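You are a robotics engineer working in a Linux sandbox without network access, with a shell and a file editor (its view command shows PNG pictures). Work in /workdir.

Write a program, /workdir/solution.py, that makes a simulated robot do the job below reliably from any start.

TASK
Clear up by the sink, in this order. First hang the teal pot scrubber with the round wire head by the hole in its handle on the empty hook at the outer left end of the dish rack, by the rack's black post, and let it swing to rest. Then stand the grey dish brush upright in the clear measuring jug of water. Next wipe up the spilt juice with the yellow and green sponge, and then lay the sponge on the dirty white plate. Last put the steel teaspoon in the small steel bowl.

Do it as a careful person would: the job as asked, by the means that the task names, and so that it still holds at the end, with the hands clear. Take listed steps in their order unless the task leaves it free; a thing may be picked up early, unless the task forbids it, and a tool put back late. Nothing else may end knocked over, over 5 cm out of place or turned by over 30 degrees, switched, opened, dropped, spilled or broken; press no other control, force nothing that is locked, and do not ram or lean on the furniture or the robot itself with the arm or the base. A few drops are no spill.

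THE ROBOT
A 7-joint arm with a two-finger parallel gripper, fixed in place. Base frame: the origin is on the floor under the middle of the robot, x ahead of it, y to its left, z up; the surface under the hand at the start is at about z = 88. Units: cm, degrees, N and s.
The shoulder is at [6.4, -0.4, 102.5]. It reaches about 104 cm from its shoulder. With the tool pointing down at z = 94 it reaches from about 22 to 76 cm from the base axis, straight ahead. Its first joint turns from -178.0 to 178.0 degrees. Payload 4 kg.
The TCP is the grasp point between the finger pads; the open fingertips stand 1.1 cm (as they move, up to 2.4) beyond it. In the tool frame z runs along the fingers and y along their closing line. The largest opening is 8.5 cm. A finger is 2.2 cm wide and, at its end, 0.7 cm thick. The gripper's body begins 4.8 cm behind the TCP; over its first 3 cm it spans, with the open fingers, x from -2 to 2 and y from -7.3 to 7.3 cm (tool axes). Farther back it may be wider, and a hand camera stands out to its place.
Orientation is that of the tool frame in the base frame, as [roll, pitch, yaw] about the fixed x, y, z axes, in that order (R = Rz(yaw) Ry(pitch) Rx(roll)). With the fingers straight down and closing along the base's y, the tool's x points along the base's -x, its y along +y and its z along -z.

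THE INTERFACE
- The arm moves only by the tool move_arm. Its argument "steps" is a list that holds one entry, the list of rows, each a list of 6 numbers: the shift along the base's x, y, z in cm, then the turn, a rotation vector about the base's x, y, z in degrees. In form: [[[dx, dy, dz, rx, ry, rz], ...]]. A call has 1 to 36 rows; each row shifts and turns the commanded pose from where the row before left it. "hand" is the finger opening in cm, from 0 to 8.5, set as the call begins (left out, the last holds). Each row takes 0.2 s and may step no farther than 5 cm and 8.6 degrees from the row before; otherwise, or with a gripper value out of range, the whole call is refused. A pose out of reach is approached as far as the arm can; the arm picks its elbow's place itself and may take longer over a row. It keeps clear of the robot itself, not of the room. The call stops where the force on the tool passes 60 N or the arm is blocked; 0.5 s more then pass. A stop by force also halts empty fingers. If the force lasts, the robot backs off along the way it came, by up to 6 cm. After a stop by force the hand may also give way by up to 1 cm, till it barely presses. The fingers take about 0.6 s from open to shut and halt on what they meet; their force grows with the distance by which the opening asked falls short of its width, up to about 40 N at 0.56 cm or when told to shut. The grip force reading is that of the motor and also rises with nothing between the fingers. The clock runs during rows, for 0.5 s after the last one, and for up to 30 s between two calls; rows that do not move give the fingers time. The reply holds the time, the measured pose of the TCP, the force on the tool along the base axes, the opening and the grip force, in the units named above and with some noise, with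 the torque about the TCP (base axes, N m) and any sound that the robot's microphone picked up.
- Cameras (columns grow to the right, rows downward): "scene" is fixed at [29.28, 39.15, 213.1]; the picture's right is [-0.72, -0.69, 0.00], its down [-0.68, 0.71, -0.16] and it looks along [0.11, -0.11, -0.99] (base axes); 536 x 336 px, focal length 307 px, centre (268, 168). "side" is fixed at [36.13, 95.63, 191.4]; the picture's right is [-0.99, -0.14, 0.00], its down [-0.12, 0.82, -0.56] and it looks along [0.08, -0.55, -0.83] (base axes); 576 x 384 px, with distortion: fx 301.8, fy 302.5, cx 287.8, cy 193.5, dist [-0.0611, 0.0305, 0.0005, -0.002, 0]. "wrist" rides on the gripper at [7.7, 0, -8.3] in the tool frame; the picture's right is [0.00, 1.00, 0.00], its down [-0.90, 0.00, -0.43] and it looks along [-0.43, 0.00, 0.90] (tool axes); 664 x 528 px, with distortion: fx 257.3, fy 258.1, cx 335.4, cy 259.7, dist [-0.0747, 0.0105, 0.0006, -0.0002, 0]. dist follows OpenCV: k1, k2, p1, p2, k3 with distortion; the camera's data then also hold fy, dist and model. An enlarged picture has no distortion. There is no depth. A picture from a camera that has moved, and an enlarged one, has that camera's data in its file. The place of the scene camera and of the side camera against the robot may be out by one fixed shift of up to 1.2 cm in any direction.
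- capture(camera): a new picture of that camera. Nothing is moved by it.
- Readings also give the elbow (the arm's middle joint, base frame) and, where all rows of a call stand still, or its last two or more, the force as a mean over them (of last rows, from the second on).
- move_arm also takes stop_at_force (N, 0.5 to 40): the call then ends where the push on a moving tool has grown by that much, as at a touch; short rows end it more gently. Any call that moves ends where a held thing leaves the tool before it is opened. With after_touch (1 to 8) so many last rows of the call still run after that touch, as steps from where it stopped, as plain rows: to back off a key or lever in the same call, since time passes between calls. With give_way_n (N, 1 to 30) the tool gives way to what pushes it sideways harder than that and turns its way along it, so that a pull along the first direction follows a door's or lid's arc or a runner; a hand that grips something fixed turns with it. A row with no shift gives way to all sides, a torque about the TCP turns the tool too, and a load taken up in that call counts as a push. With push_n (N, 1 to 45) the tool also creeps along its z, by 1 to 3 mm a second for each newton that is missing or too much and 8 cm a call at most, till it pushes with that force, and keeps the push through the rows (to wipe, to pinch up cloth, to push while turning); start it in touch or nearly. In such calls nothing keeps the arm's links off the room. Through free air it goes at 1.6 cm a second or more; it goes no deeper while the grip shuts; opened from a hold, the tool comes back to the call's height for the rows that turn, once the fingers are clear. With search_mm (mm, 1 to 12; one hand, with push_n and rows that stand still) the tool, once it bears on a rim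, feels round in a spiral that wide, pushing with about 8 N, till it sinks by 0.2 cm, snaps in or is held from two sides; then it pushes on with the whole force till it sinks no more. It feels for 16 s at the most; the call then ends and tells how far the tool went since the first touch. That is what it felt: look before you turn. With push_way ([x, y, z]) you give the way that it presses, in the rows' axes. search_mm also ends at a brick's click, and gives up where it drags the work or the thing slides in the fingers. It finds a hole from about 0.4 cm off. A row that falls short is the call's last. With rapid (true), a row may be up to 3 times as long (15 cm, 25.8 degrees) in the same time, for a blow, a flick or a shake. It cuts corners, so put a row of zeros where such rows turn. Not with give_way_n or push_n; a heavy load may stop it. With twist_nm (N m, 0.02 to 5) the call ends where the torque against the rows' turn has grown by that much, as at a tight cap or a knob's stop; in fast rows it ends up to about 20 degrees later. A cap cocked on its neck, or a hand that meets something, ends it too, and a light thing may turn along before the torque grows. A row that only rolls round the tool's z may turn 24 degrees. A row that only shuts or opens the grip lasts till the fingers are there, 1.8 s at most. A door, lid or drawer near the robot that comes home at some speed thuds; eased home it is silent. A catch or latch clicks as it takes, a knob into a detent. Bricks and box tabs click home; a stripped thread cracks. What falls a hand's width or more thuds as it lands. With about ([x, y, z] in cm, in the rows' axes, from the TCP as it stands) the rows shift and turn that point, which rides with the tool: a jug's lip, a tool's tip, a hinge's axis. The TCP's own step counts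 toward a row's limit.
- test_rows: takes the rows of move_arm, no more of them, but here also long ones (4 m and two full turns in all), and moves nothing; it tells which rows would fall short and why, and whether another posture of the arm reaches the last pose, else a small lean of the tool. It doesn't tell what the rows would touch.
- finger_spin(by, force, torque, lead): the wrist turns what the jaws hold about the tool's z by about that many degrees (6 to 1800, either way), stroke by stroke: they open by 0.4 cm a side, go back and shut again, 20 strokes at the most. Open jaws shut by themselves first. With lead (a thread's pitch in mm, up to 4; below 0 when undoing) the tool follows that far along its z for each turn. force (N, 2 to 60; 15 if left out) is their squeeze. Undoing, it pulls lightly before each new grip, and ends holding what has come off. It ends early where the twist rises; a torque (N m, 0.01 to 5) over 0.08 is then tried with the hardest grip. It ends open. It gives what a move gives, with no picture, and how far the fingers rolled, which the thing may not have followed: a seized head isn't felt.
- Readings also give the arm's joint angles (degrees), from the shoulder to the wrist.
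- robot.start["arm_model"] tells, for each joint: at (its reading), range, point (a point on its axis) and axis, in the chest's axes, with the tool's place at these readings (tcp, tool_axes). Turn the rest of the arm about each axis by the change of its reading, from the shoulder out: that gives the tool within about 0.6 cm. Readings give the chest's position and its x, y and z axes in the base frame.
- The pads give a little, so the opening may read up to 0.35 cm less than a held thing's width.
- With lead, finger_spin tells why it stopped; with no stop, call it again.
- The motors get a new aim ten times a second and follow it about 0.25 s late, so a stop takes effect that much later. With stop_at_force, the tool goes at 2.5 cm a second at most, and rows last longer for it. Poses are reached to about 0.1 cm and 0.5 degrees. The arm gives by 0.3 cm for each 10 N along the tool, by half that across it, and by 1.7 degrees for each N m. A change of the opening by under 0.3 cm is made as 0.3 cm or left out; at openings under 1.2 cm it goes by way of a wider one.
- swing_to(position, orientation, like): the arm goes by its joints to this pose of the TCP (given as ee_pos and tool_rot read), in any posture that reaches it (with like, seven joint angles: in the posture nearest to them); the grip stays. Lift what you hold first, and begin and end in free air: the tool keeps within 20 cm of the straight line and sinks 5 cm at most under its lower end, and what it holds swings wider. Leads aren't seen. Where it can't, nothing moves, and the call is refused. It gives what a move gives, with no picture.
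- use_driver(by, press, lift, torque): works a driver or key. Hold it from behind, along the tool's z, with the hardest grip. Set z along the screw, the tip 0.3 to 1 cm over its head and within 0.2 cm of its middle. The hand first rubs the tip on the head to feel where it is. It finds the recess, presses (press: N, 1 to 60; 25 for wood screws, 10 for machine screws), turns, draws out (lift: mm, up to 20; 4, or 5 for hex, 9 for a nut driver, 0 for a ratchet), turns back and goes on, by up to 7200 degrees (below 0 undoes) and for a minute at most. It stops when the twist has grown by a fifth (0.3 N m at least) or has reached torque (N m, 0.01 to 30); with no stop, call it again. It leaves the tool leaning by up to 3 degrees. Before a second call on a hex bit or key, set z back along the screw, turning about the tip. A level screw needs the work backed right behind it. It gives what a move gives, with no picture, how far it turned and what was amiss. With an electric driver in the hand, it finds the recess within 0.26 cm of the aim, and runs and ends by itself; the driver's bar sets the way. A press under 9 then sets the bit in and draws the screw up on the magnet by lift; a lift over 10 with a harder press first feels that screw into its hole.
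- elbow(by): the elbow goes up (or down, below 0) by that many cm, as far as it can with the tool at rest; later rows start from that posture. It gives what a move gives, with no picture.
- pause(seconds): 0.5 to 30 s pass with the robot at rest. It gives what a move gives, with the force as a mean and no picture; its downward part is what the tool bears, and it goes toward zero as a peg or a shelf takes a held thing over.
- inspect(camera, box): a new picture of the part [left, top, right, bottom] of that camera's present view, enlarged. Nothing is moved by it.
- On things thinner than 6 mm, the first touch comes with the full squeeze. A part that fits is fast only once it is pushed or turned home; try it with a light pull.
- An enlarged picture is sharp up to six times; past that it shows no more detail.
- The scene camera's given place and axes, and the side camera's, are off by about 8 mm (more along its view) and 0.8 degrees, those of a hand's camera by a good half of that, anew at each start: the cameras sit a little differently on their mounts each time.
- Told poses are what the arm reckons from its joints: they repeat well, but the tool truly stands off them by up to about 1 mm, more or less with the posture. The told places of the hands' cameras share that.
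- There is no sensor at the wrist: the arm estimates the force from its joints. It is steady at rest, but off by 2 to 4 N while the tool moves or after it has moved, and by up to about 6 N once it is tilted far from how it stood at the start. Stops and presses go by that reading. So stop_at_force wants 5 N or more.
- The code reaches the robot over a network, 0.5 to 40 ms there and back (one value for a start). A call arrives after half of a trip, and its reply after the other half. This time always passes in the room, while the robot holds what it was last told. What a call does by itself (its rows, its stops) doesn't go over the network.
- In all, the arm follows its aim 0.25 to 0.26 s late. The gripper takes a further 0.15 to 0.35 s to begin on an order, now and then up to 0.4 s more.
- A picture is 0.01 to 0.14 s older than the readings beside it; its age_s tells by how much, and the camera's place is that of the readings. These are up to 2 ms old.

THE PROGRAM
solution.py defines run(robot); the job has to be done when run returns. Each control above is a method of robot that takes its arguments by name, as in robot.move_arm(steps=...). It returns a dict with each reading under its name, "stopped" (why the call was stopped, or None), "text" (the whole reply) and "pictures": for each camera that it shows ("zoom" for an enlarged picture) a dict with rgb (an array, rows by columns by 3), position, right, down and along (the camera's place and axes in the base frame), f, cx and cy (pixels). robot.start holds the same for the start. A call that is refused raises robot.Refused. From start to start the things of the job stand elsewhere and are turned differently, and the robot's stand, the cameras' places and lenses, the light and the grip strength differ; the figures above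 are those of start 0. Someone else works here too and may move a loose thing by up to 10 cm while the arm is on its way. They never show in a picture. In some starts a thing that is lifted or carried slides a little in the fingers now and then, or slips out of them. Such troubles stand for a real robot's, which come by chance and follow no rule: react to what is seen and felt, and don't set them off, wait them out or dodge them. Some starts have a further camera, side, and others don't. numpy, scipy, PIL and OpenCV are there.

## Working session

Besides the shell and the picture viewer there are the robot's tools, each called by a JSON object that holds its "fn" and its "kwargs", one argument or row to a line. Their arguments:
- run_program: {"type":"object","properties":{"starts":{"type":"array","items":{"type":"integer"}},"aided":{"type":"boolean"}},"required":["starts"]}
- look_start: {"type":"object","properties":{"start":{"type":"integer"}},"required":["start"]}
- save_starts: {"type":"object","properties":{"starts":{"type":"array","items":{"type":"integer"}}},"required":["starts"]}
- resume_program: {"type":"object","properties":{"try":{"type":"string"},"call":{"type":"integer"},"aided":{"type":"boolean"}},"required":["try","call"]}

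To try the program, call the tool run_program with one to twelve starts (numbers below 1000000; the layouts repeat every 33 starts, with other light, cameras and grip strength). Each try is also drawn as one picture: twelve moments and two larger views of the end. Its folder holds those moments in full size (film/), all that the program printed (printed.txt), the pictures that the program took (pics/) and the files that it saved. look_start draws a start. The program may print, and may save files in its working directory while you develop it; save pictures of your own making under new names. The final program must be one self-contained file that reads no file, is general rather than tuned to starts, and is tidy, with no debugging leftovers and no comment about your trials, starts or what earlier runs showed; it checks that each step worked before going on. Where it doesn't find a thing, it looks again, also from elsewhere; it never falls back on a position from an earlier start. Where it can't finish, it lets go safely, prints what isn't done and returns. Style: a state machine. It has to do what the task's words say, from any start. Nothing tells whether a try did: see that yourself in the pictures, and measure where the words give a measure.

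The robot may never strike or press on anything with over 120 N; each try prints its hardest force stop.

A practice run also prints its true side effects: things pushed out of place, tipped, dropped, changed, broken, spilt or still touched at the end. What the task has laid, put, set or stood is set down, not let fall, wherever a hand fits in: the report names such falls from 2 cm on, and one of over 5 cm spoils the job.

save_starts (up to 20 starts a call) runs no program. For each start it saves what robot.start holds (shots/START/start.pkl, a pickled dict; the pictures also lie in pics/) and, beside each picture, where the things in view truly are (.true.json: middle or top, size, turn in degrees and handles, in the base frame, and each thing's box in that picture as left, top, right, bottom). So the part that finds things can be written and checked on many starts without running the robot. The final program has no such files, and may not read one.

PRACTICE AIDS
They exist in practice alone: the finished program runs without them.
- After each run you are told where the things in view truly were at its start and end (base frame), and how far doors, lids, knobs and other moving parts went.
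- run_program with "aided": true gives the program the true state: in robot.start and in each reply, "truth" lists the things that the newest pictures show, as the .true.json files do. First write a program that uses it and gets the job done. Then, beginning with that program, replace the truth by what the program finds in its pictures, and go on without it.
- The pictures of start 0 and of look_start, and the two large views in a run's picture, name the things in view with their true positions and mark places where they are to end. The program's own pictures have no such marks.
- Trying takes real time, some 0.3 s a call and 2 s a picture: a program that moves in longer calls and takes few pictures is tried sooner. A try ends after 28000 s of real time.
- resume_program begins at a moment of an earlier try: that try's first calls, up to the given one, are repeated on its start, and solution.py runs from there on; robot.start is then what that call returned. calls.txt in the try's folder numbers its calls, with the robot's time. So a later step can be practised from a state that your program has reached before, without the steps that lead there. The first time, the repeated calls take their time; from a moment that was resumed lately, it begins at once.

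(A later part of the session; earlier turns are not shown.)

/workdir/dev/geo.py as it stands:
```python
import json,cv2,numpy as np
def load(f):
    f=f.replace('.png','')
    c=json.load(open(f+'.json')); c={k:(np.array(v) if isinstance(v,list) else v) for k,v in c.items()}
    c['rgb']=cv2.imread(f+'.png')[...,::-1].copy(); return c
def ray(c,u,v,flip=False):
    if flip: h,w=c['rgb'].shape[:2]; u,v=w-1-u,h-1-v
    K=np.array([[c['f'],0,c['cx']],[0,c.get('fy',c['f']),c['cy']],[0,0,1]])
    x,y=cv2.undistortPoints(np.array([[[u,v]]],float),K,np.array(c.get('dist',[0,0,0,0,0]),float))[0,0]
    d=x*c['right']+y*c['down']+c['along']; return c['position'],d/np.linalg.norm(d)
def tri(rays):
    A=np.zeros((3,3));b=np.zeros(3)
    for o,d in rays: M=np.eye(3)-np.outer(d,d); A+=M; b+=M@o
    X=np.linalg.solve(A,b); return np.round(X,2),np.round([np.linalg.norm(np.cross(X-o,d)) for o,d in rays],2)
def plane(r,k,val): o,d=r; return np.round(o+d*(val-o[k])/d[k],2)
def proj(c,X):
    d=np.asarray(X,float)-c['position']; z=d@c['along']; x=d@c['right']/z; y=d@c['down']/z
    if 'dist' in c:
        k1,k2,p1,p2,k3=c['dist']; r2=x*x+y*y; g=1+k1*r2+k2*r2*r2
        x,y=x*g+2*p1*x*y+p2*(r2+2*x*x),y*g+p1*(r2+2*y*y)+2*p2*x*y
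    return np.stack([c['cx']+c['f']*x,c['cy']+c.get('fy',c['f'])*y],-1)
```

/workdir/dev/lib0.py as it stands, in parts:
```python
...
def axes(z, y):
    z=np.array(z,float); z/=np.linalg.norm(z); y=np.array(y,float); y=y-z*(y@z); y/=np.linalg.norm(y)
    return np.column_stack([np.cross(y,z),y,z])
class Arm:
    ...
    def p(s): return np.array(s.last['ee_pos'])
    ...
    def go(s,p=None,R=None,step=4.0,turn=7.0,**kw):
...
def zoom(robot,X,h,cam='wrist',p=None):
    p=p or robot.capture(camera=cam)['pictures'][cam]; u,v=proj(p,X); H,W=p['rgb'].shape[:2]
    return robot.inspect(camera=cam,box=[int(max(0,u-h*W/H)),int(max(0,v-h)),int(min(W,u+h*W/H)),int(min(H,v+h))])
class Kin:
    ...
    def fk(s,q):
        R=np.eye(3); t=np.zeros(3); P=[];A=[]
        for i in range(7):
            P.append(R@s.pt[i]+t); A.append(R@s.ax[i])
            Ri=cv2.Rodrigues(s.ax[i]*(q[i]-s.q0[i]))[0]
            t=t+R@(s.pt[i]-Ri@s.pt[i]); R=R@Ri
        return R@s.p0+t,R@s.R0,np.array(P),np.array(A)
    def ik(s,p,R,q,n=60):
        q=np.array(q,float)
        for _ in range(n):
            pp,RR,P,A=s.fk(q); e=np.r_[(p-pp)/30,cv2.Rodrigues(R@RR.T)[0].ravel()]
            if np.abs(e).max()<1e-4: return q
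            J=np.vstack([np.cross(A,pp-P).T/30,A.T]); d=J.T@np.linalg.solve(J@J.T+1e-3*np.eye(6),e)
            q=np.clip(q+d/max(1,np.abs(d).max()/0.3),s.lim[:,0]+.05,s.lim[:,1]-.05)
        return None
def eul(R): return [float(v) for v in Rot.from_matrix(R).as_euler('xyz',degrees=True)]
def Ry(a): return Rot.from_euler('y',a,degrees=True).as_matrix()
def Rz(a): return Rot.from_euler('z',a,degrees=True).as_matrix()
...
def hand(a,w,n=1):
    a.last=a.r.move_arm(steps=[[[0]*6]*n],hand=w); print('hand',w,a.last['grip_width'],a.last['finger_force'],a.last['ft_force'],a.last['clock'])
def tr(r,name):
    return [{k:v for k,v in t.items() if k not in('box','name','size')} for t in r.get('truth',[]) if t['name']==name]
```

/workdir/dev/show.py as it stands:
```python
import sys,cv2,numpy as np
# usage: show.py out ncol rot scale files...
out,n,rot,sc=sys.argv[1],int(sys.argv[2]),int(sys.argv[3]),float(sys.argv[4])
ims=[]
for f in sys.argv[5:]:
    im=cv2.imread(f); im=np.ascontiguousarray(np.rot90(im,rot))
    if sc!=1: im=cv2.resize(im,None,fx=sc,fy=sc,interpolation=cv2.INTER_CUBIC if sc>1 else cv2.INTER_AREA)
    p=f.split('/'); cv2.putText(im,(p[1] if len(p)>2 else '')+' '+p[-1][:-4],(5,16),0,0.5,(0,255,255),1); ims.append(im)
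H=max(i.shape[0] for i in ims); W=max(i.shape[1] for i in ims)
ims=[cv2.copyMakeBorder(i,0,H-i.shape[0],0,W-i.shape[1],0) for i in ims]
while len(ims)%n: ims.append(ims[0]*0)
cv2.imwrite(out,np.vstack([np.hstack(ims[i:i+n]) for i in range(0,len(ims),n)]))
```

{"fn": "run_program", "kwargs": {
  "starts": [0],
  "aided": true
}}

```text
start 0: the program crashed; ended at 24 s after 17 calls; force stops 0; side effects: scrubber is still touched; sponge was laid on the spill, not wiped over it; picture: runs/007_start0/film.png
truly, at the start (base frame, cm): pot scrubber middle [36.5, 17.9, 89.4], turned 0.0 degrees; can opener hook top [86.0, 8.0, 116.7], turned -90.0 degrees; dish brush middle [62.5, 47.2, 90.0], turned 1.0 degrees; sponge middle [55.0, 39.5, 89.6]; lunch plate middle [35.2, 64.2, 89.0], turned -67.0 degrees; teaspoon middle [28.4, 32.8, 88.7], turned -78.0 degrees; steel bowl middle [81.5, -5.0, 90.7], turned -90.0 degrees; plastic beaker middle [64.5, 29.6, 97.7], turned -90.0 degrees
truly, at the end (base frame, cm): pot scrubber middle [36.4, 18.0, 108.8], turned 0.0 degrees; can opener hook top [86.0, 8.0, 116.7], turned -90.0 degrees; dish brush middle [62.5, 47.2, 90.0], turned 1.0 degrees; sponge middle [55.0, 39.5, 89.6]; lunch plate middle [35.2, 64.2, 89.0], turned -67.0 degrees; teaspoon middle [28.4, 32.8, 88.7], turned -78.0 degrees; steel bowl middle [81.5, -5.0, 90.7], turned -90.0 degrees; measuring jug middle [56.9, 1.7, 95.2], turned -157.0 degrees; plastic beaker middle [64.5, 29.6, 97.7], turned -90.0 degrees; plastic beaker middle [64.5, 29.6, 94.3], turned -90.0 degrees; salt spoon middle [72.1, 20.7, 97.6], turned -115.0 degrees; salt jar lid middle [72.1, 20.7, 98.3], turned -90.0 degrees; cutlery drawer middle [46.7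, 30.0, 75.2], slid to 0.0 (shut 0.0, open 42.0); sugar jar lid middle [71.7, 27.7, 98.1], turned -90.0 degrees; salt jar middle [72.1, 20.7, 93.2], turned -90.0 degrees; sugar jar middle [71.7, 27.7, 93.2], turned -90.0 degrees
truly, parts that move: cutlery drawer slides from 0 (shut) to 420 (open) mm: 0 at the start, 0 to 0 on the way, 0 at the end; utensil drawer slides from 0 (shut) to 420 (open) mm: 0 at the start, 0 to 0 on the way, 0 at the end
[-0. -1. -0.]
plan [ 36.5  16.6 100. ] [  26.3    8.5   -2.5  106.2    0.4   65.3 -118.9]
hand 4.5 4.53 0.0 [2.5, 1.3, 1.0] 14.7
go [36.5 16.6 91.5] -> [36.46, 16.54, 91.41] [179.9, -0.1, -90.2] [26.7, 15.3, -2.0, 115.9, 0.7, 49.0, -119.3] [1.1, 0.6, -0.8] []
STOP stopped in row 16: the force on the tool changed by as much as was asked; the commanded pose now lies on the row's line, as far along as the tool got
go [36.5 16.6 89.5] -> [36.53, 16.56, 90.16] [-180.0, -0.1, -90.2] [26.8, 16.7, -1.9, 117.0, 0.8, 46.4, -119.4] [0.4, 0.1, 0.7] []
hand 4.5 4.53 0.2 [0.3, 0.1, 0.6] 20.6
go [36.5 16.6 90.5] -> [36.45, 16.57, 90.5] [-180.0, -0.1, -89.7] [26.8, 16.2, -2.0, 116.8, 0.8, 47.1, -118.9] [0.5, -0.2, -1.8] []
hand 0 2.39 39.6 [1.1, -0.2, -1.7] 22.6
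go [ 36.5  16.6 110. ] -> [36.4, 16.62, 110.0] [-180.0, -0.1, -89.7] [26.9, 4.7, -1.7, 91.6, 0.2, 83.8, -118.4] [1.1, 1.2, -1.6] []
2.39
plan [ 65.3   8.  112.1] [ 23.7  11.6  10.5 123.3 -26.2 -28.3  17.2]
Traceback (most recent call last):
  File "solution.py", line 77, in run
    swing(a,k,np.array([70,8,120])-H@hole,H,[10,20,0,110,0,-30,0])
    ~~~~~^^^^^^^^^^^^^^^^^^^^^^^^^^^^^^^^^^^^^^^^^^^^^^^^^^^^^^^^^
  File "solution.py", line 57, in swing
    a.last=a.r.swing_to(position=[float(v) for v in p],orientation=eul(R),like=[float(v) for v in np.degrees(q)])
           ~~~~~~~~~~~~^^^^^^^^^^^^^^^^^^^^^^^^^^^^^^^^^^^^^^^^^^^^^^^^^^^^^^^^^^^^^^^^^^^^^^^^^^^^^^^^^^^^^^^^^^
Refused: it found no way there; nothing moved
```

```bash
cd /workdir; cat >> dev/lib0.py <<'E'
def swing(a,k,p,R,seed):
    q=k.ik(np.array(p,float),R,np.radians(seed)); print('plan',np.round(p,1),None if q is None else np.round(np.degrees(q),1))
    q0=np.radians(a.last['joint angles']); z0=a.p[2]
    zs=[k.fk(q0+(q-q0)*t)[0][2] for t in np.linspace(0,1,11)]
    n=1 if min(zs)>min(z0,p[2])-2 else 3
    for t in np.arange(1,n+1)/n:
        qq=q0+(q-q0)*t; pp,RR,_,_=k.fk(qq); pp[2]=z0+(p[2]-z0)*t; q2=k.ik(pp,RR,qq)
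        a.last=a.r.swing_to(position=[float(v) for v in pp],orientation=eul(RR),like=[float(v) for v in np.degrees(q2)])
    print('  min z',round(min(zs),1),n,a.last['joint angles'],a.last['grip_width'],a.last['clock'])
E
sed -n '/^def run/,$p' solution.py > /tmp/run.py; cat dev/lib0.py /tmp/run.py > solution.py
```

```text
(no output)
```

{"fn": "run_program", "kwargs": {
  "starts": [0],
  "aided": true
}}

```text
start 0: the program ran to its end; ended at 40 s after 34 calls; force stops 0; side effects: scrubber is still touched; sponge was laid on the spill, not wiped over it; picture: runs/008_start0/film.png
truly, at the start (base frame, cm): pot scrubber middle [36.5, 17.9, 89.4], turned 0.0 degrees; can opener hook top [86.0, 8.0, 116.7], turned -90.0 degrees; dish brush middle [62.5, 47.2, 90.0], turned 1.0 degrees; sponge middle [55.0, 39.5, 89.6]; lunch plate middle [35.2, 64.2, 89.0], turned -67.0 degrees; teaspoon middle [28.4, 32.8, 88.7], turned -78.0 degrees; steel bowl middle [81.5, -5.0, 90.7], turned -90.0 degrees; plastic beaker middle [64.5, 29.6, 97.7], turned -90.0 degrees
truly, at the end (base frame, cm): pot scrubber middle [79.0, 8.0, 108.2], turned 90.0 degrees; can opener hook top [86.0, 8.0, 116.7], turned -90.0 degrees; dish brush middle [62.5, 47.2, 90.0], turned 1.0 degrees; sponge middle [55.0, 39.5, 89.6]; lunch plate middle [35.2, 64.2, 89.0], turned -67.0 degrees; teaspoon middle [28.4, 32.8, 88.7], turned -78.0 degrees; steel bowl middle [81.5, -5.0, 90.7], turned -90.0 degrees; potato masher middle [87.2, -0.6, 111.8], turned -90.0 degrees; salt spoon middle [72.1, 20.7, 97.6], turned -115.0 degrees; salt jar lid middle [72.1, 20.7, 98.3], turned -90.0 degrees; rice bowl middle [79.6, -1.9, 128.1], turned -66.0 degrees;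 patterned bowl middle [79.6, -5.9, 127.3], turned 94.0 degrees; salt jar middle [72.1, 20.7, 93.2], turned -90.0 degrees; slotted wire stand middle [84.0, 26.5, 98.1], turned -90.0 degrees; sugar jar lid middle [71.7, 27.7, 98.1], turned -90.0 degrees; plastic chopping board middle [94.5, 24.6, 103.6], turned -90.0 degrees
truly, parts that move: cutlery drawer slides from 0 (shut) to 420 (open) mm: 0 at the start, 0 to 0 on the way, 0 at the end; utensil drawer slides from 0 (shut) to 420 (open) mm: 0 at the start, 0 to 0 on the way, 0 at the end
[-0. -1. -0.]
plan [ 36.5  16.6 100. ] [  26.3    8.5   -2.5  106.2    0.4   65.3 -118.9]
  min z 100.0 1 [26.1, 8.7, -2.5, 106.1, 0.4, 65.5, -118.8] 8.53 13.4
hand 4.5 4.53 0.1 [2.4, 1.6, 0.1] 14.7
go [36.5 16.6 91.5] -> [36.47, 16.53, 91.52] [179.7, -0.1, -90.0] [26.3, 15.4, -2.3, 115.6, 0.8, 49.4, -119.0] [1.3, 0.3, -0.7] []
STOP stopped in row 18: the force on the tool changed by as much as was asked; the commanded pose now lies on the row's line, as far along as the tool got
go [36.5 16.6 89.5] -> [36.57, 16.59, 90.17] [-180.0, 0.0, -90.0] [26.4, 16.7, -2.2, 116.9, 0.8, 46.4, -119.1] [2.0, 1.0, 0.4] []
hand 4.5 4.53 0.2 [1.8, 0.8, 0.3] 21.1
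go [36.5 16.6 90.5] -> [36.41, 16.57, 90.47] [-180.0, 0.0, -90.0] [26.6, 16.2, -2.2, 116.9, 0.8, 46.9, -119.2] [2.5, 1.4, -0.9] []
hand 0 2.39 40.0 [2.3, 1.3, -0.6] 23.6
go [ 36.5  16.6 110. ] -> [36.44, 16.61, 109.93] [-180.0, 0.0, -89.9] [26.6, 4.8, -2.0, 91.6, 0.2, 83.6, -118.5] [2.4, 0.1, -0.7] []
2.39
plan [ 65.3   8.  112.1] [ 23.7  11.6  10.5 123.3 -26.2 -28.3  17.2]
  min z 105.9 3 [25.4, 11.5, 12.4, 123.2, -25.9, -27.9, 16.6] 2.39 35.2
go [ 75.3   8.  105.1] -> [75.37, 7.96, 105.07] [-179.8, -71.9, -0.2] [15.8, 29.7, 6.6, 111.3, -15.9, -33.0, 7.1] [-2.6, -4.9, -0.9] []
go [ 75.3  11.  108.1] -> [75.3, 11.03, 108.12] [-179.9, -71.9, -0.2] [23.1, 27.1, 10.8, 108.2, -24.8, -27.6, 13.3] [-3.1, -6.1, -0.8] []
go [ 75.3   5.  108.1] -> [75.3, 5.0, 108.0] [179.0, -72.3, 1.0] [11.0, 26.1, 5.4, 110.6, -10.8, -29.0, 5.7] [-1.5, -2.8, -2.9] []
go [ 78.3   8.  109.9] -> [78.36, 7.92, 109.9] [-179.7, -72.0, -0.2] [16.9, 27.8, 9.3, 102.6, -18.0, -22.4, 9.8] [-4.1, -3.5, -1.9] []
[{'centre': [79.0, 8.0, 108.2], 'yaw': 90.0, 'tilt': 17, 'foot_top_z': [96.4, 120.0]}]
```

```bash
cd /workdir; P=runs/008_start0/pics; ls $P/*.png | xargs -n1 basename | tr '\n' ' '; python3 dev/show.py view/a.png 3 0 1 $(ls $P/*zoom.png | sed -n '2p;5p;6p;8p;9p') $(ls $P/*wrist.png | tail -1)
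```

```text
000_scene.png 000_side.png 000_wrist.png 003_wrist.png 005_wrist.png 007_wrist.png 008_zoom.png 014_wrist.png 015_zoom.png 018_wrist.png 019_zoom.png 024_wrist.png 025_zoom.png 028_wrist.png 029_zoom.png 031_wrist.png 032_zoom.png 034_wrist.png 035_zoom.png 037_wrist.png 038_zoom.png 039_zoom.png 
```

View /workdir/view/a.png

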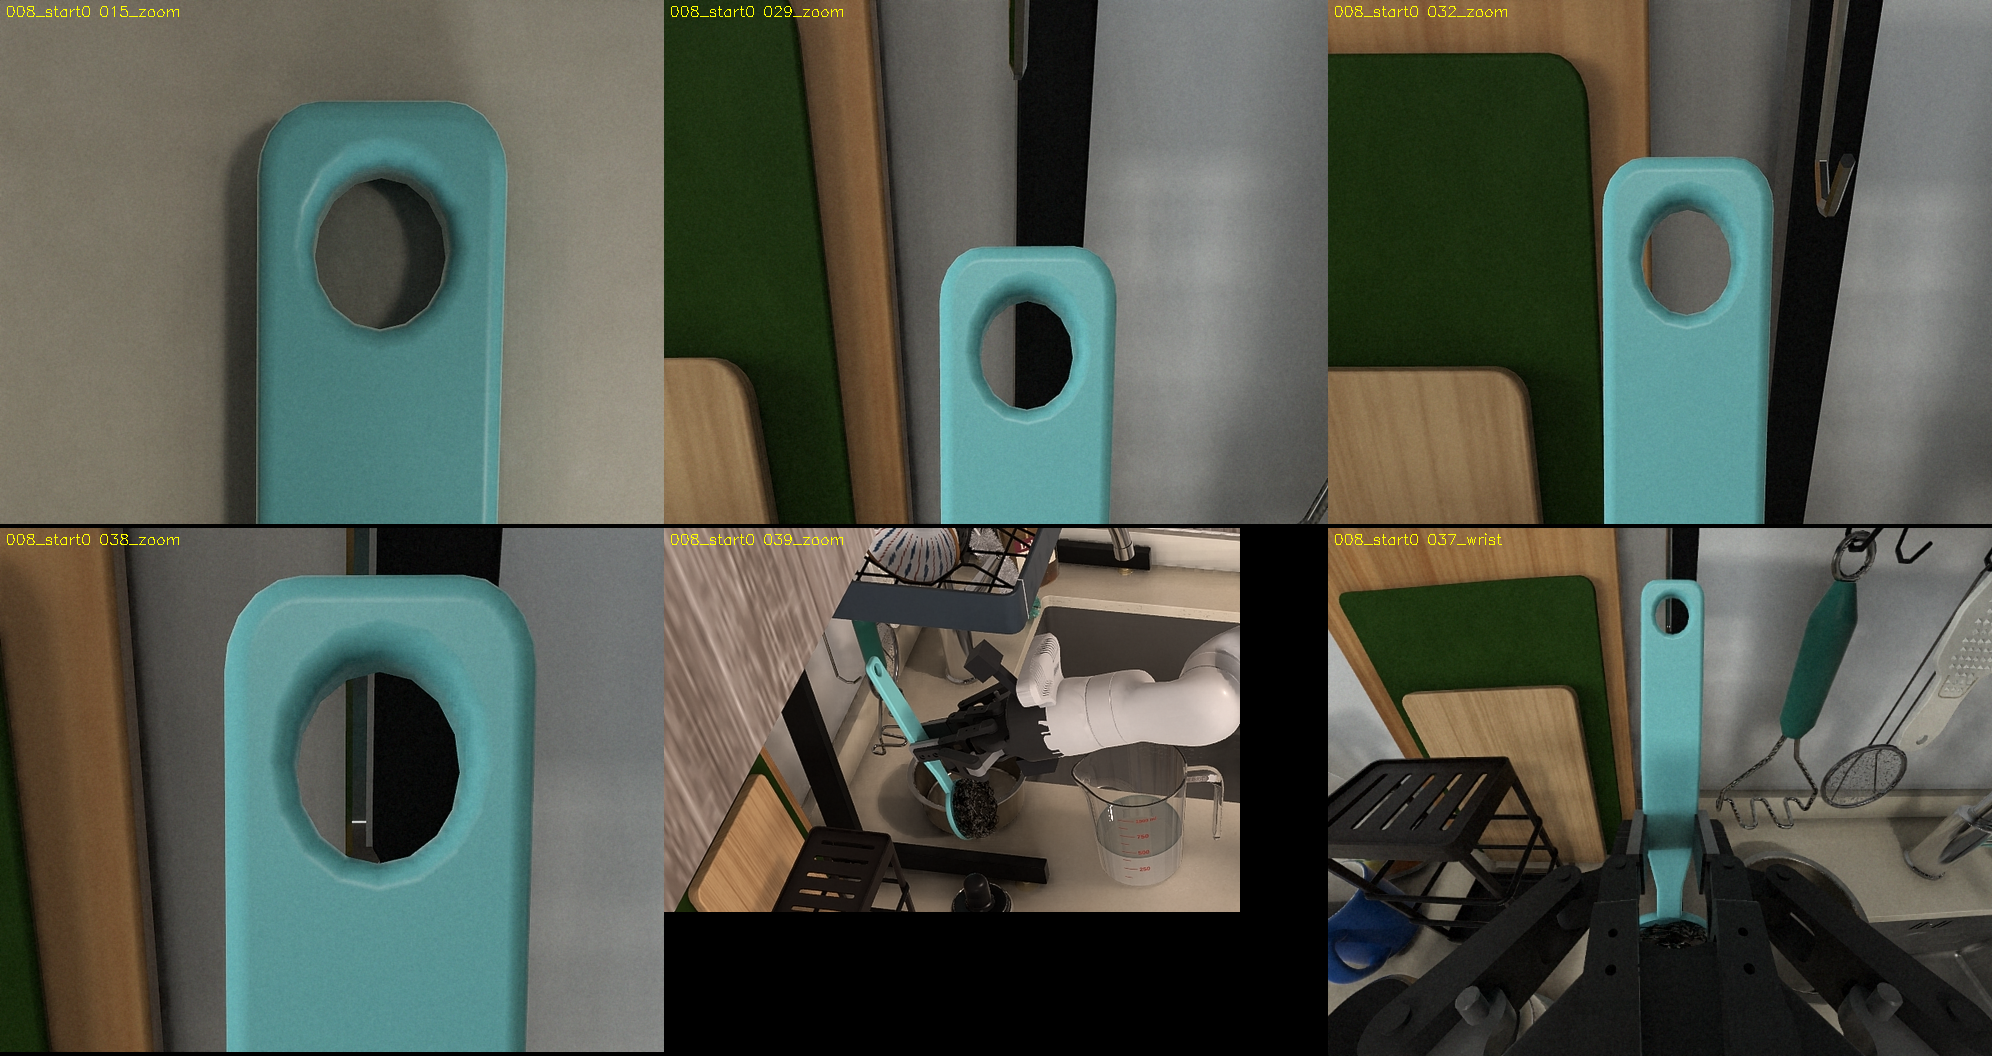

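```bash
cd /workdir; cat > /tmp/t.py <<'E'
import pickle,cv2,numpy as np
ims=[]
for s in [0,1,2,3,4,5,6,20]:
    d=pickle.load(open(f'shots/{s}/start.pkl','rb')); p=d['pictures']['wrist']
    print(s,p['f'],p['fy'],p['cx'],p['cy'],p['dist'],d['grip_width'])
    im=p['rgb'][260:450,160:520,::-1]; im=(255*(im/255.)**0.6).astype(np.uint8)
    im=cv2.resize(im,None,fx=1.35,fy=1.35,interpolation=cv2.INTER_CUBIC); ims.append(im)
cv2.imwrite('view/a.png',np.vstack([np.hstack(ims[i:i+4]) for i in (0,4)]))
E
python3 /tmp/t.py
```

```text
0 257.3 258.1 335.4 259.7 [-0.0747  0.0105  0.0006 -0.0002  0.    ] 8.53
1 257.3 258.1 335.4 259.7 [-0.0747  0.0105  0.0006 -0.0002  0.    ] 8.53
2 257.3 258.1 335.4 259.7 [-0.0747  0.0105  0.0006 -0.0002  0.    ] 8.52
3 257.3 258.1 335.4 259.7 [-0.0747  0.0105  0.0006 -0.0002  0.    ] 8.52
4 257.3 258.1 335.4 259.7 [-0.0747  0.0105  0.0006 -0.0002  0.    ] 8.53
5 257.3 258.1 335.4 259.7 [-0.0747  0.0105  0.0006 -0.0002  0.    ] 8.52
6 257.3 258.1 335.4 259.7 [-0.0747  0.0105  0.0006 -0.0002  0.    ] 8.53
20 257.3 258.1 335.4 259.7 [-0.0747  0.0105  0.0006 -0.0002  0.    ] 8.53
```

View /workdir/view/a.png

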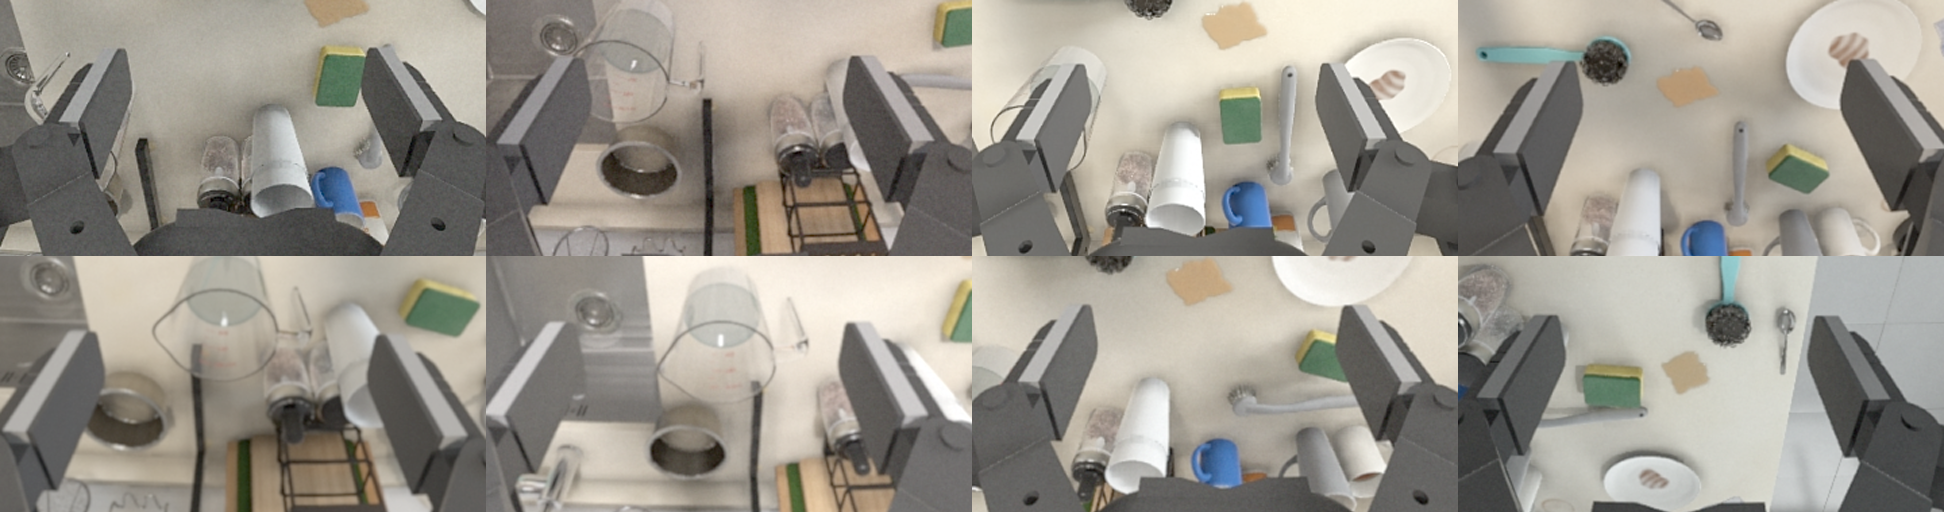

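```bash
cd /workdir; cat > dev/calib.py <<'E'
import sys,glob,time; sys.path.insert(0,'dev')
from geo import *
from scipy.optimize import least_squares
from itertools import combinations
def feats(c):
    g=cv2.createCLAHE(2.0,(4,4)).apply(cv2.cvtColor(c['rgb'],cv2.COLOR_RGB2GRAY))
    m=np.full(g.shape,255,np.uint8); m[350:]=0; m[285:,170:275]=0; m[285:,400:500]=0
    kp,de=cv2.SIFT_create(1500,contrastThreshold=0.02,enable_precise_upscale=True).detectAndCompute(g,m)
    K=np.array([[c['f'],0,c['cx']],[0,c['fy'],c['cy']],[0,0,1]])
    xy=cv2.undistortPoints(np.array([k.pt for k in kp])[:,None],K,c['dist'])[:,0]
    d=np.c_[xy,np.ones(len(xy))]; return d/np.linalg.norm(d,axis=1)[:,None],de
def calib(cs,verbose=True):
    F=[feats(c) for c in cs]; M=[]
    Rs=[np.column_stack([c['right'],c['down'],c['along']]) for c in cs]; Ps=[c['position'] for c in cs]
    def err(x,i,j,a,b):
        dR=cv2.Rodrigues(np.radians(x[3:]))[0]
        A=a@(Rs[i]@dR).T; B=b@(Rs[j]@dR).T; t=Ps[j]+Rs[j]@x[:3]-Ps[i]-Rs[i]@x[:3]
        n1=np.cross(t,A); n2=np.cross(t,B)
        return 257*np.sum(n1*B,1)/np.sqrt((n1**2).sum(1)+(n2**2).sum(1))
    for i,j in combinations(range(len(cs)),2):
        if np.linalg.norm(Ps[i]-Ps[j])<4: continue
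        mm=cv2.BFMatcher().knnMatch(F[i][1],F[j][1],k=2)
        g=[(m.queryIdx,m.trainIdx) for m,n in mm if m.distance<0.75*n.distance]
        if not g: continue
        g=np.array(g); a,b=F[i][0][g[:,0]],F[j][0][g[:,1]]; ok=np.abs(err(np.zeros(6),i,j,a,b))<10
        if ok.sum()>=5: M.append((i,j,a[ok],b[ok]))
    f=lambda x:np.concatenate([err(x,*m) for m in M]+[x[:3]/0.4*0.5,x[3:]/0.4*0.5])
    x=np.zeros(6)
    for sc in (2,0.5): r=least_squares(f,x,loss='cauchy',f_scale=sc); x=r.x
    sd=np.sqrt(np.diag(np.linalg.inv(r.jac.T@r.jac)))*0.4
    if verbose: print(len(M),len(r.fun),'med',np.median(np.abs(r.fun)).round(2),x.round(2),sd.round(2))
    return x
if __name__=='__main__':
    for r in sys.argv[1:]:
        fs=[f for q in r.split(',') for f in sorted(glob.glob(f'runs/{q}*/pics/*wrist.png'))]
        t=time.time(); x=calib([load(f) for f in fs]); 
        Ct=np.column_stack([[0,1,0],[-0.9028,0,-0.4301],[-0.4301,0,0.9028]]); print('  tool',(Ct@x[:3]).round(2),time.time()-t)
E
python3 dev/calib.py 003 004 005 003,004,005
```

```text
6 245 med 0.49 [ 0.07  0.72 -0.47 -0.11 -0.1   0.33] [0.16 0.23 0.14 0.13 0.09 0.07]
  tool [-0.45  0.07 -0.73] 0.8137331008911133
10 215 med 0.42 [-0.01  0.61 -0.79  0.16  0.01  0.29] [0.15 0.1  0.16 0.1  0.15 0.1 ]
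  tool [-0.21 -0.01 -0.98] 1.1050190925598145
2 18 med 0.79 [ 0.01 -0.07 -0.06 -0.    0.03  0.36] [0.31 0.23 0.27 0.28 0.32 0.15]
  tool [ 0.09  0.01 -0.02] 0.7414758205413818
43 841 med 0.45 [-0.27  0.51 -0.7   0.23  0.04  0.32] [0.05 0.03 0.03 0.03 0.04 0.03]
  tool [-0.16 -0.27 -0.85] 3.3232202529907227
```

```bash
cd /workdir; cat > /tmp/t.py <<'E'
import sys; sys.path.insert(0,'dev')
from geo import *
from scipy.spatial.transform import Rotation as Rot
def fix(c,x=np.array([-0.27,0.51,-0.7,0.23,0.04,0.32])):
    R=np.column_stack([c['right'],c['down'],c['along']]); c['position']=c['position']+R@x[:3]
    R=R@cv2.Rodrigues(np.radians(x[3:]))[0]; c['right'],c['down'],c['along']=R.T; return c
P='runs/004_start0/pics/'
a,b,c=[fix(load(P+n)) for n in('021_zoom','025_zoom','028_zoom')]
for n,pa,pb,pc in [('tip',(356,313),(1032-664,313),(1663-1328,316)),('b2',(322,355),(992-664,356),(1641-1328,369)),('b1',(292,353),(953-664,355),(1621-1328,368)),('knee',(265,316),(922-664,317),(1600-1328,326))]:
    rs=[ray(a,*pa,1),ray(b,*pb,1),ray(c,*pc,1)]
    print(n,tri(rs),[plane(r,1,8) for r in rs])
z3,z6,z15,z11=[fix(load(P+n)) for n in('003_zoom','006_zoom','015_zoom','011_zoom')]; o=528
z=fix(load('runs/008_start0/pics/015_zoom'))
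print('hole',tri([ray(z3,306,254,1),ray(z15,552,763-o,1),ray(z,380,253)]))
print(tri([ray(z6,1060-664,211,1),ray(z15,340,737-o,1)]),tri([ray(z6,1060-664,284,1),ray(z15,340,795-o,1)]))
for p in [(380,253),(380,178),(380,329),(315,253),(445,253),(380,101),(259,253),(506,253),(257,520),(498,520)]: print(p,plane(ray(z,*p),2,88.45))
c=fix(load('runs/008_start0/pics/038_zoom')); R=Rot.from_euler('xyz',[-179.7,-72.0,-0.2],degrees=True).as_matrix(); p=np.array([78.36,7.92,109.9])
for px in [(378,240),(378,144),(378,336),(296,240),(459,240),(226,240),(534,240),(378,47)]:
    o,d=ray(c,*px); print(px,plane((R.T@(o-p),R.T@d),2,2.0))
E
python3 /tmp/t.py
```

```text
tip (array([ 84.81,   8.03, 117.29]), array([0.02, 0.01, 0.  ])) [array([ 84.82,   8.  , 117.29]), array([ 84.84,   8.  , 117.27]), array([ 84.87,   8.  , 117.29])]
b2 (array([ 85.7 ,   8.02, 116.52]), array([0.02, 0.  , 0.02])) [array([ 85.71,   8.  , 116.53]), array([ 85.72,   8.  , 116.51]), array([ 85.76,   8.  , 116.5 ])]
b1 (array([ 86.6 ,   7.97, 116.49]), array([0.03, 0.02, 0.01])) [array([ 86.53,   8.  , 116.51]), array([ 86.6 ,   8.  , 116.48]), array([ 86.55,   8.  , 116.49])]
knee (array([ 87.26,   8.05, 117.13]), array([0.02, 0.02, 0.01])) [array([ 87.29,   8.  , 117.13]), array([ 87.32,   8.  , 117.1 ]), array([ 87.39,   8.  , 117.14])]
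hole (array([36.48,  7.28, 88.38]), array([0.14, 0.06, 0.19]))
(array([37.92, 17.28, 88.59]), array([0.05, 0.05])) (array([35.32, 17.39, 88.85]), array([0.03, 0.03]))
(380, 253) [36.29  7.25 88.45]
(380, 178) [36.3   6.68 88.45]
(380, 329) [36.29  7.85 88.45]
(315, 253) [36.9   7.25 88.45]
(445, 253) [35.69  7.25 88.45]
(380, 101) [36.31  6.13 88.45]
(259, 253) [37.42  7.24 88.45]
(506, 253) [35.12  7.25 88.45]
(257, 520) [37.53  9.53 88.45]
(498, 520) [35.05  9.54 88.45]
(378, 240) [9.36 0.1  2.  ]
(378, 144) [9.96 0.09 2.  ]
(378, 336) [8.73 0.11 2.  ]
(296, 240) [ 9.37 -0.53  2.  ]
(459, 240) [9.36 0.72 2.  ]
(226, 240) [ 9.37 -1.06  2.  ]
(534, 240) [9.36 1.29 2.  ]
(378, 47) [10.53  0.09  2.  ]
```

```bash
cd /workdir; cat dev/lib0.py > solution.py; cat >> solution.py <<'E'
def run(robot):
    a=Arm(robot); a.last=robot.move_arm(steps=[[[0]*6]])
    hole=np.array([9.36,0.1,2.0])
    def H(p): return axes([1,0,-np.tan(np.radians(p))],[0,-1,0])
    def to(X,p,**kw):
        a.go(np.array(X)-H(p)@hole,H(p),**kw); print('   hole at',np.round(a.p+a.R@hole,2),a.last['grip_width'])
    Z=lambda: robot.inspect(camera='wrist',box=[270,20,410,132])
    to([83.6,8,117.75],18,step=1); to([83.6,8,117.75],18); Z()
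    to([85.1,8,117.05],18,step=0.3); Z()
    to([86.1,8,116.5],18,step=0.3); Z()
    to([86.1,8,116.4],8,step=0.5,turn=2); Z()
    to([86.1,8,115.3],8,step=0.1,stop_at_force=6); Z(); print(a.last['text'])
    print(robot.pause(seconds=0.5)['ft_force'])
    hand(a,4.5); Z()
    a.go(a.p-a.R@[0,0,8],step=1); Z()
    for i in range(4):
        robot.pause(seconds=1.3); r=robot.capture(camera='wrist'); print(tr(r,'pot scrubber'))
E
```

```text
(no output)
```

{"fn": "resume_program", "kwargs": {
  "try": "008_start0",
  "call": 34,
  "aided": true
}}

```text
start 0: the program ran to its end; ended at 61 s after 25 calls; force stops 0; side effects: sponge was laid on the spill, not wiped over it; picture: runs/009_start0/film.png
truly, at the start (base frame, cm): pot scrubber middle [36.5, 17.9, 89.4], turned 0.0 degrees; can opener hook top [86.0, 8.0, 116.7], turned -90.0 degrees; dish brush middle [62.5, 47.2, 90.0], turned 1.0 degrees; sponge middle [55.0, 39.5, 89.6]; lunch plate middle [35.2, 64.2, 89.0], turned -67.0 degrees; teaspoon middle [28.4, 32.8, 88.7], turned -78.0 degrees; steel bowl middle [81.5, -5.0, 90.7], turned -90.0 degrees; plastic beaker middle [64.5, 29.6, 97.7], turned -90.0 degrees
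truly, at the end (base frame, cm): pot scrubber middle [85.6, 8.0, 105.4], turned 89.0 degrees; can opener hook top [86.0, 8.0, 116.7], turned -90.0 degrees; dish brush middle [62.5, 47.2, 90.0], turned 1.0 degrees; sponge middle [55.0, 39.5, 89.6]; lunch plate middle [35.2, 64.2, 89.0], turned -67.0 degrees; teaspoon middle [28.4, 32.8, 88.7], turned -78.0 degrees; steel bowl middle [81.5, -5.0, 90.7], turned -90.0 degrees; salt spoon middle [72.1, 20.7, 97.6], turned -115.0 degrees; potato masher middle [87.2, -0.6, 111.8], turned -90.0 degrees; salt jar lid middle [72.1, 20.7, 98.3], turned -90.0 degrees; salt jar middle [72.1, 20.7, 93.2], turned -90.0 degrees; sugar jar lid middle [71.7, 27.7, 98.1], turned -90.0 degrees; measuring jug middle [57.3, 1.2, 95.2], turned -168.0 degrees; rice bowl middle [79.6, -1.9, 128.1], turned -66.0 degrees; slotted wire stand middle [84.0, 26.5, 98.1], turned -90.0 degrees; patterned bowl middle [79.6, -5.9, 127.3], turned 94.0 degrees
truly, parts that move: cutlery drawer slides from 0 (shut) to 420 (open) mm: 0 at the start, 0 to 0 on the way, 0 at the end; utensil drawer slides from 0 (shut) to 420 (open) mm: 0 at the start, 0 to 0 on the way, 0 at the end
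go [ 78.8   8.1 109.5] -> [78.77, 8.16, 109.47] [-179.8, -72.0, -0.2] [16.9, 28.6, 9.3, 102.1, -18.1, -22.6, 9.7] [-3.1, -4.3, -1.8] []
   hole at [ 83.56   8.05 117.75] 2.39
go [ 78.8   8.1 109.5] -> [78.86, 8.09, 109.48] [-179.8, -72.1, -0.2] [16.7, 28.7, 9.2, 102.0, -17.9, -22.7, 9.6] [-3.3, -4.1, -1.4] []
   hole at [ 83.64   7.98 117.77] 2.39
go [ 80.3   8.1 108.8] -> [80.26, 8.03, 108.8] [-179.8, -72.1, -0.2] [15.9, 30.7, 8.7, 99.8, -17.2, -22.5, 9.1] [-4.5, -3.8, -1.6] []
   hole at [ 85.04   7.92 117.09] 2.39
go [ 81.3   8.1 108.2] -> [81.36, 8.08, 108.11] [179.1, -71.7, 0.9] [15.9, 32.4, 9.0, 97.7, -17.4, -21.7, 9.3] [-4.6, -3.5, -1.7] []
   hole at [ 86.2    8.02 116.37] 2.39
go [ 82.8   8.1 107.4] -> [82.69, 8.16, 107.41] [-179.2, -81.9, -0.8] [13.8, 38.3, 5.9, 100.8, -13.1, -40.9, 4.9] [-5.0, -4.8, -4.2] []
   hole at [ 85.99   8.04 116.39] 2.39
STOP stopped in row 11: the force on the tool changed by as much as was asked; the commanded pose now lies on the row's line, as far along as the tool got
go [ 82.8   8.1 106.3] -> [82.87, 8.03, 107.06] [-178.2, -82.4, -1.9] [13.6, 39.1, 5.8, 100.7, -12.9, -42.1, 4.5] [-4.9, -4.4, -1.6] []
   hole at [ 86.09   7.89 116.07] 2.39
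clock: 49.3
ee_pos: [82.87, 8.03, 107.06]
tool_rot: [-178.2, -82.4, -1.9]
ft_force: [-4.9, -4.4, -1.6]
moment: [0.0, -0.44, 0.43]
grip_width: 2.39
finger_force: 39.2
joint angles: [13.6, 39.1, 5.8, 100.7, -12.9, -42.1, 4.5]
elbow: [31.88, 5.69, 135.09]
joints allow a turn about the tool's z of: [340.0, -350.0]
chest position: [0.02, 0.01, 102.47]
chest axes: [[1.0, 0.0, 0.0], [0.0, 1.0, 0.0], [0.0, 0.0, 1.0]]
stopped in row 11: the force on the tool changed by as much as was asked; the commanded pose now lies on the row's line, as far along as the tool got
[-4.2, -5.0, -1.6]
hand 4.5 4.5 0.1 [-4.3, -4.5, -3.5] 51.7
go [ 74.9   8.  108.1] -> [74.84, 8.03, 108.18] [-179.2, -82.2, -0.5] [15.2, 30.8, 5.3, 115.7, -13.2, -48.7, 4.5] [-3.0, -5.1, -1.6] []
[{'centre': [85.6, 8.0, 105.4], 'yaw': 89.0, 'tilt': 2, 'foot_top_z': [93.5, 117.2]}]
[{'centre': [85.6, 8.0, 105.4], 'yaw': 89.0, 'tilt': 2, 'foot_top_z': [93.5, 117.2]}]
[{'centre': [85.6, 8.0, 105.4], 'yaw': 89.0, 'tilt': 2, 'foot_top_z': [93.5, 117.2]}]
[{'centre': [85.6, 8.0, 105.4], 'yaw': 89.0, 'tilt': 2, 'foot_top_z': [93.5, 117.2]}]
```

```bash
cd /workdir; P=runs/009_start0/pics; ls $P/*.png | xargs -n1 basename | tr '\n' ' '; ls runs/009_start0/film;  python3 dev/show.py view/a.png 4 0 0.7 $(ls $P/*zoom.png | tail -7) $(ls $P/*wrist.png | tail -1)
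```

```text
040_zoom.png 045_zoom.png 047_zoom.png 049_zoom.png 051_zoom.png 054_zoom.png 057_zoom.png 059_zoom.png 062_wrist.png 064_wrist.png 066_wrist.png 069_wrist.png 00_0s.png
01_13s.png
02_20s.png
03_25s.png
04_31s.png
05_37s.png
06_37s.png
07_42s.png
08_49s.png
09_56s.png
10_61s.png
11_61s.png
```

View /workdir/view/a.png

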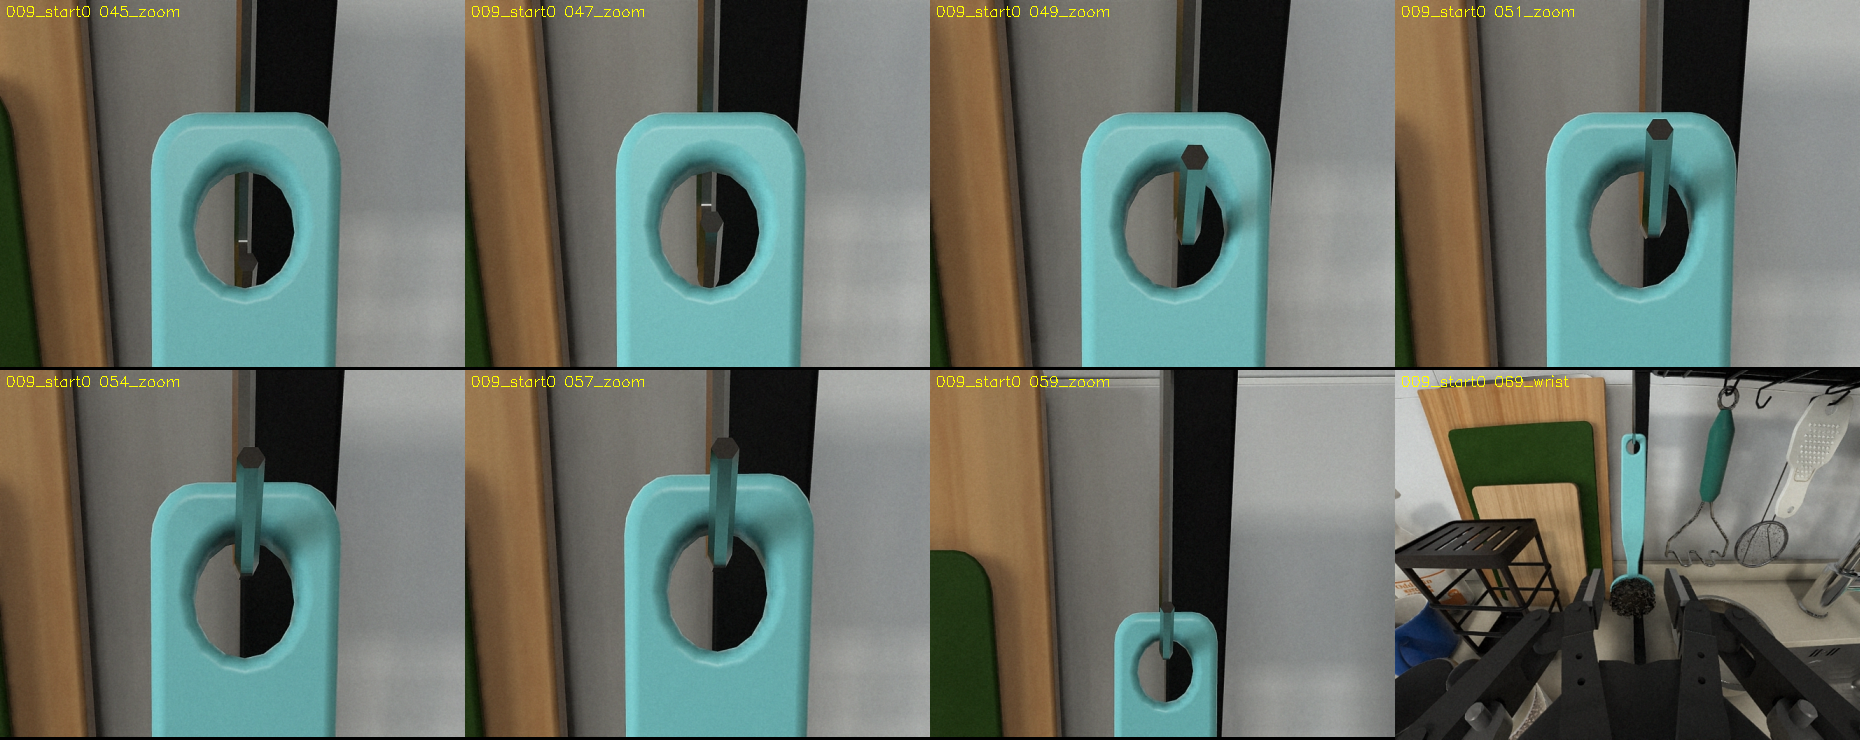

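```bash
cd /workdir; cat dev/lib0.py > solution.py; cat >> solution.py <<'E'
def run(robot):
    a=Arm(robot); k=Kin(robot.start); S=robot.start['pictures']
    G=axes([1,0,-1],[0,-1,0])
    swing(a,k,[48,47,108],G,[50,30,0,90,30,40,-70]); robot.capture(camera='wrist')
    hand(a,4.0)
    a.go([52,47,96],G); robot.capture(camera='wrist')
    a.go([54.5,47,90.7],G,step=1); hand(a,0); robot.capture(camera='wrist')
    a.go([52,47,112],G); r=robot.capture(camera='wrist'); print(tr(r,'dish brush'))
    a.go([50,25,126],G)
    a.go([56.9,1.7,126],Ry(85)@G if 0 else G)
    # turn head down: tool now points back toward the left/robot side
    V=Rz(-30)@axes([1,0,-1],[0,1,0])
    swing(a,k,[52,15,127],V,[30,20,0,70,0,60,150]); r=robot.capture(camera='wrist'); print(tr(r,'dish brush'))
    a.go([55.9,2.2,126],V); r=robot.capture(camera='wrist'); print(tr(r,'dish brush'))
    a.go([55.9,2.2,112],V,step=2); r=robot.capture(camera='wrist'); print(tr(r,'dish brush'))
    a.go([55.9,2.2,106],V,step=0.3,stop_at_force=5); r=robot.capture(camera='wrist'); print(tr(r,'dish brush'))
    r=zoom(robot,[57,2,100],45,'side',S['side']); print(tr(r,'dish brush'))
    hand(a,4.0); r=robot.capture(camera='wrist'); print(tr(r,'dish brush'))
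    hand(a,8.0); a.go(a.p-a.R@[0,0,8],step=1); r=robot.capture(camera='wrist'); print(tr(r,'dish brush'))
    r=zoom(robot,[57,2,100],45,'side',S['side']); print(tr(r,'dish brush'))
E
```

```text
(no output)
```

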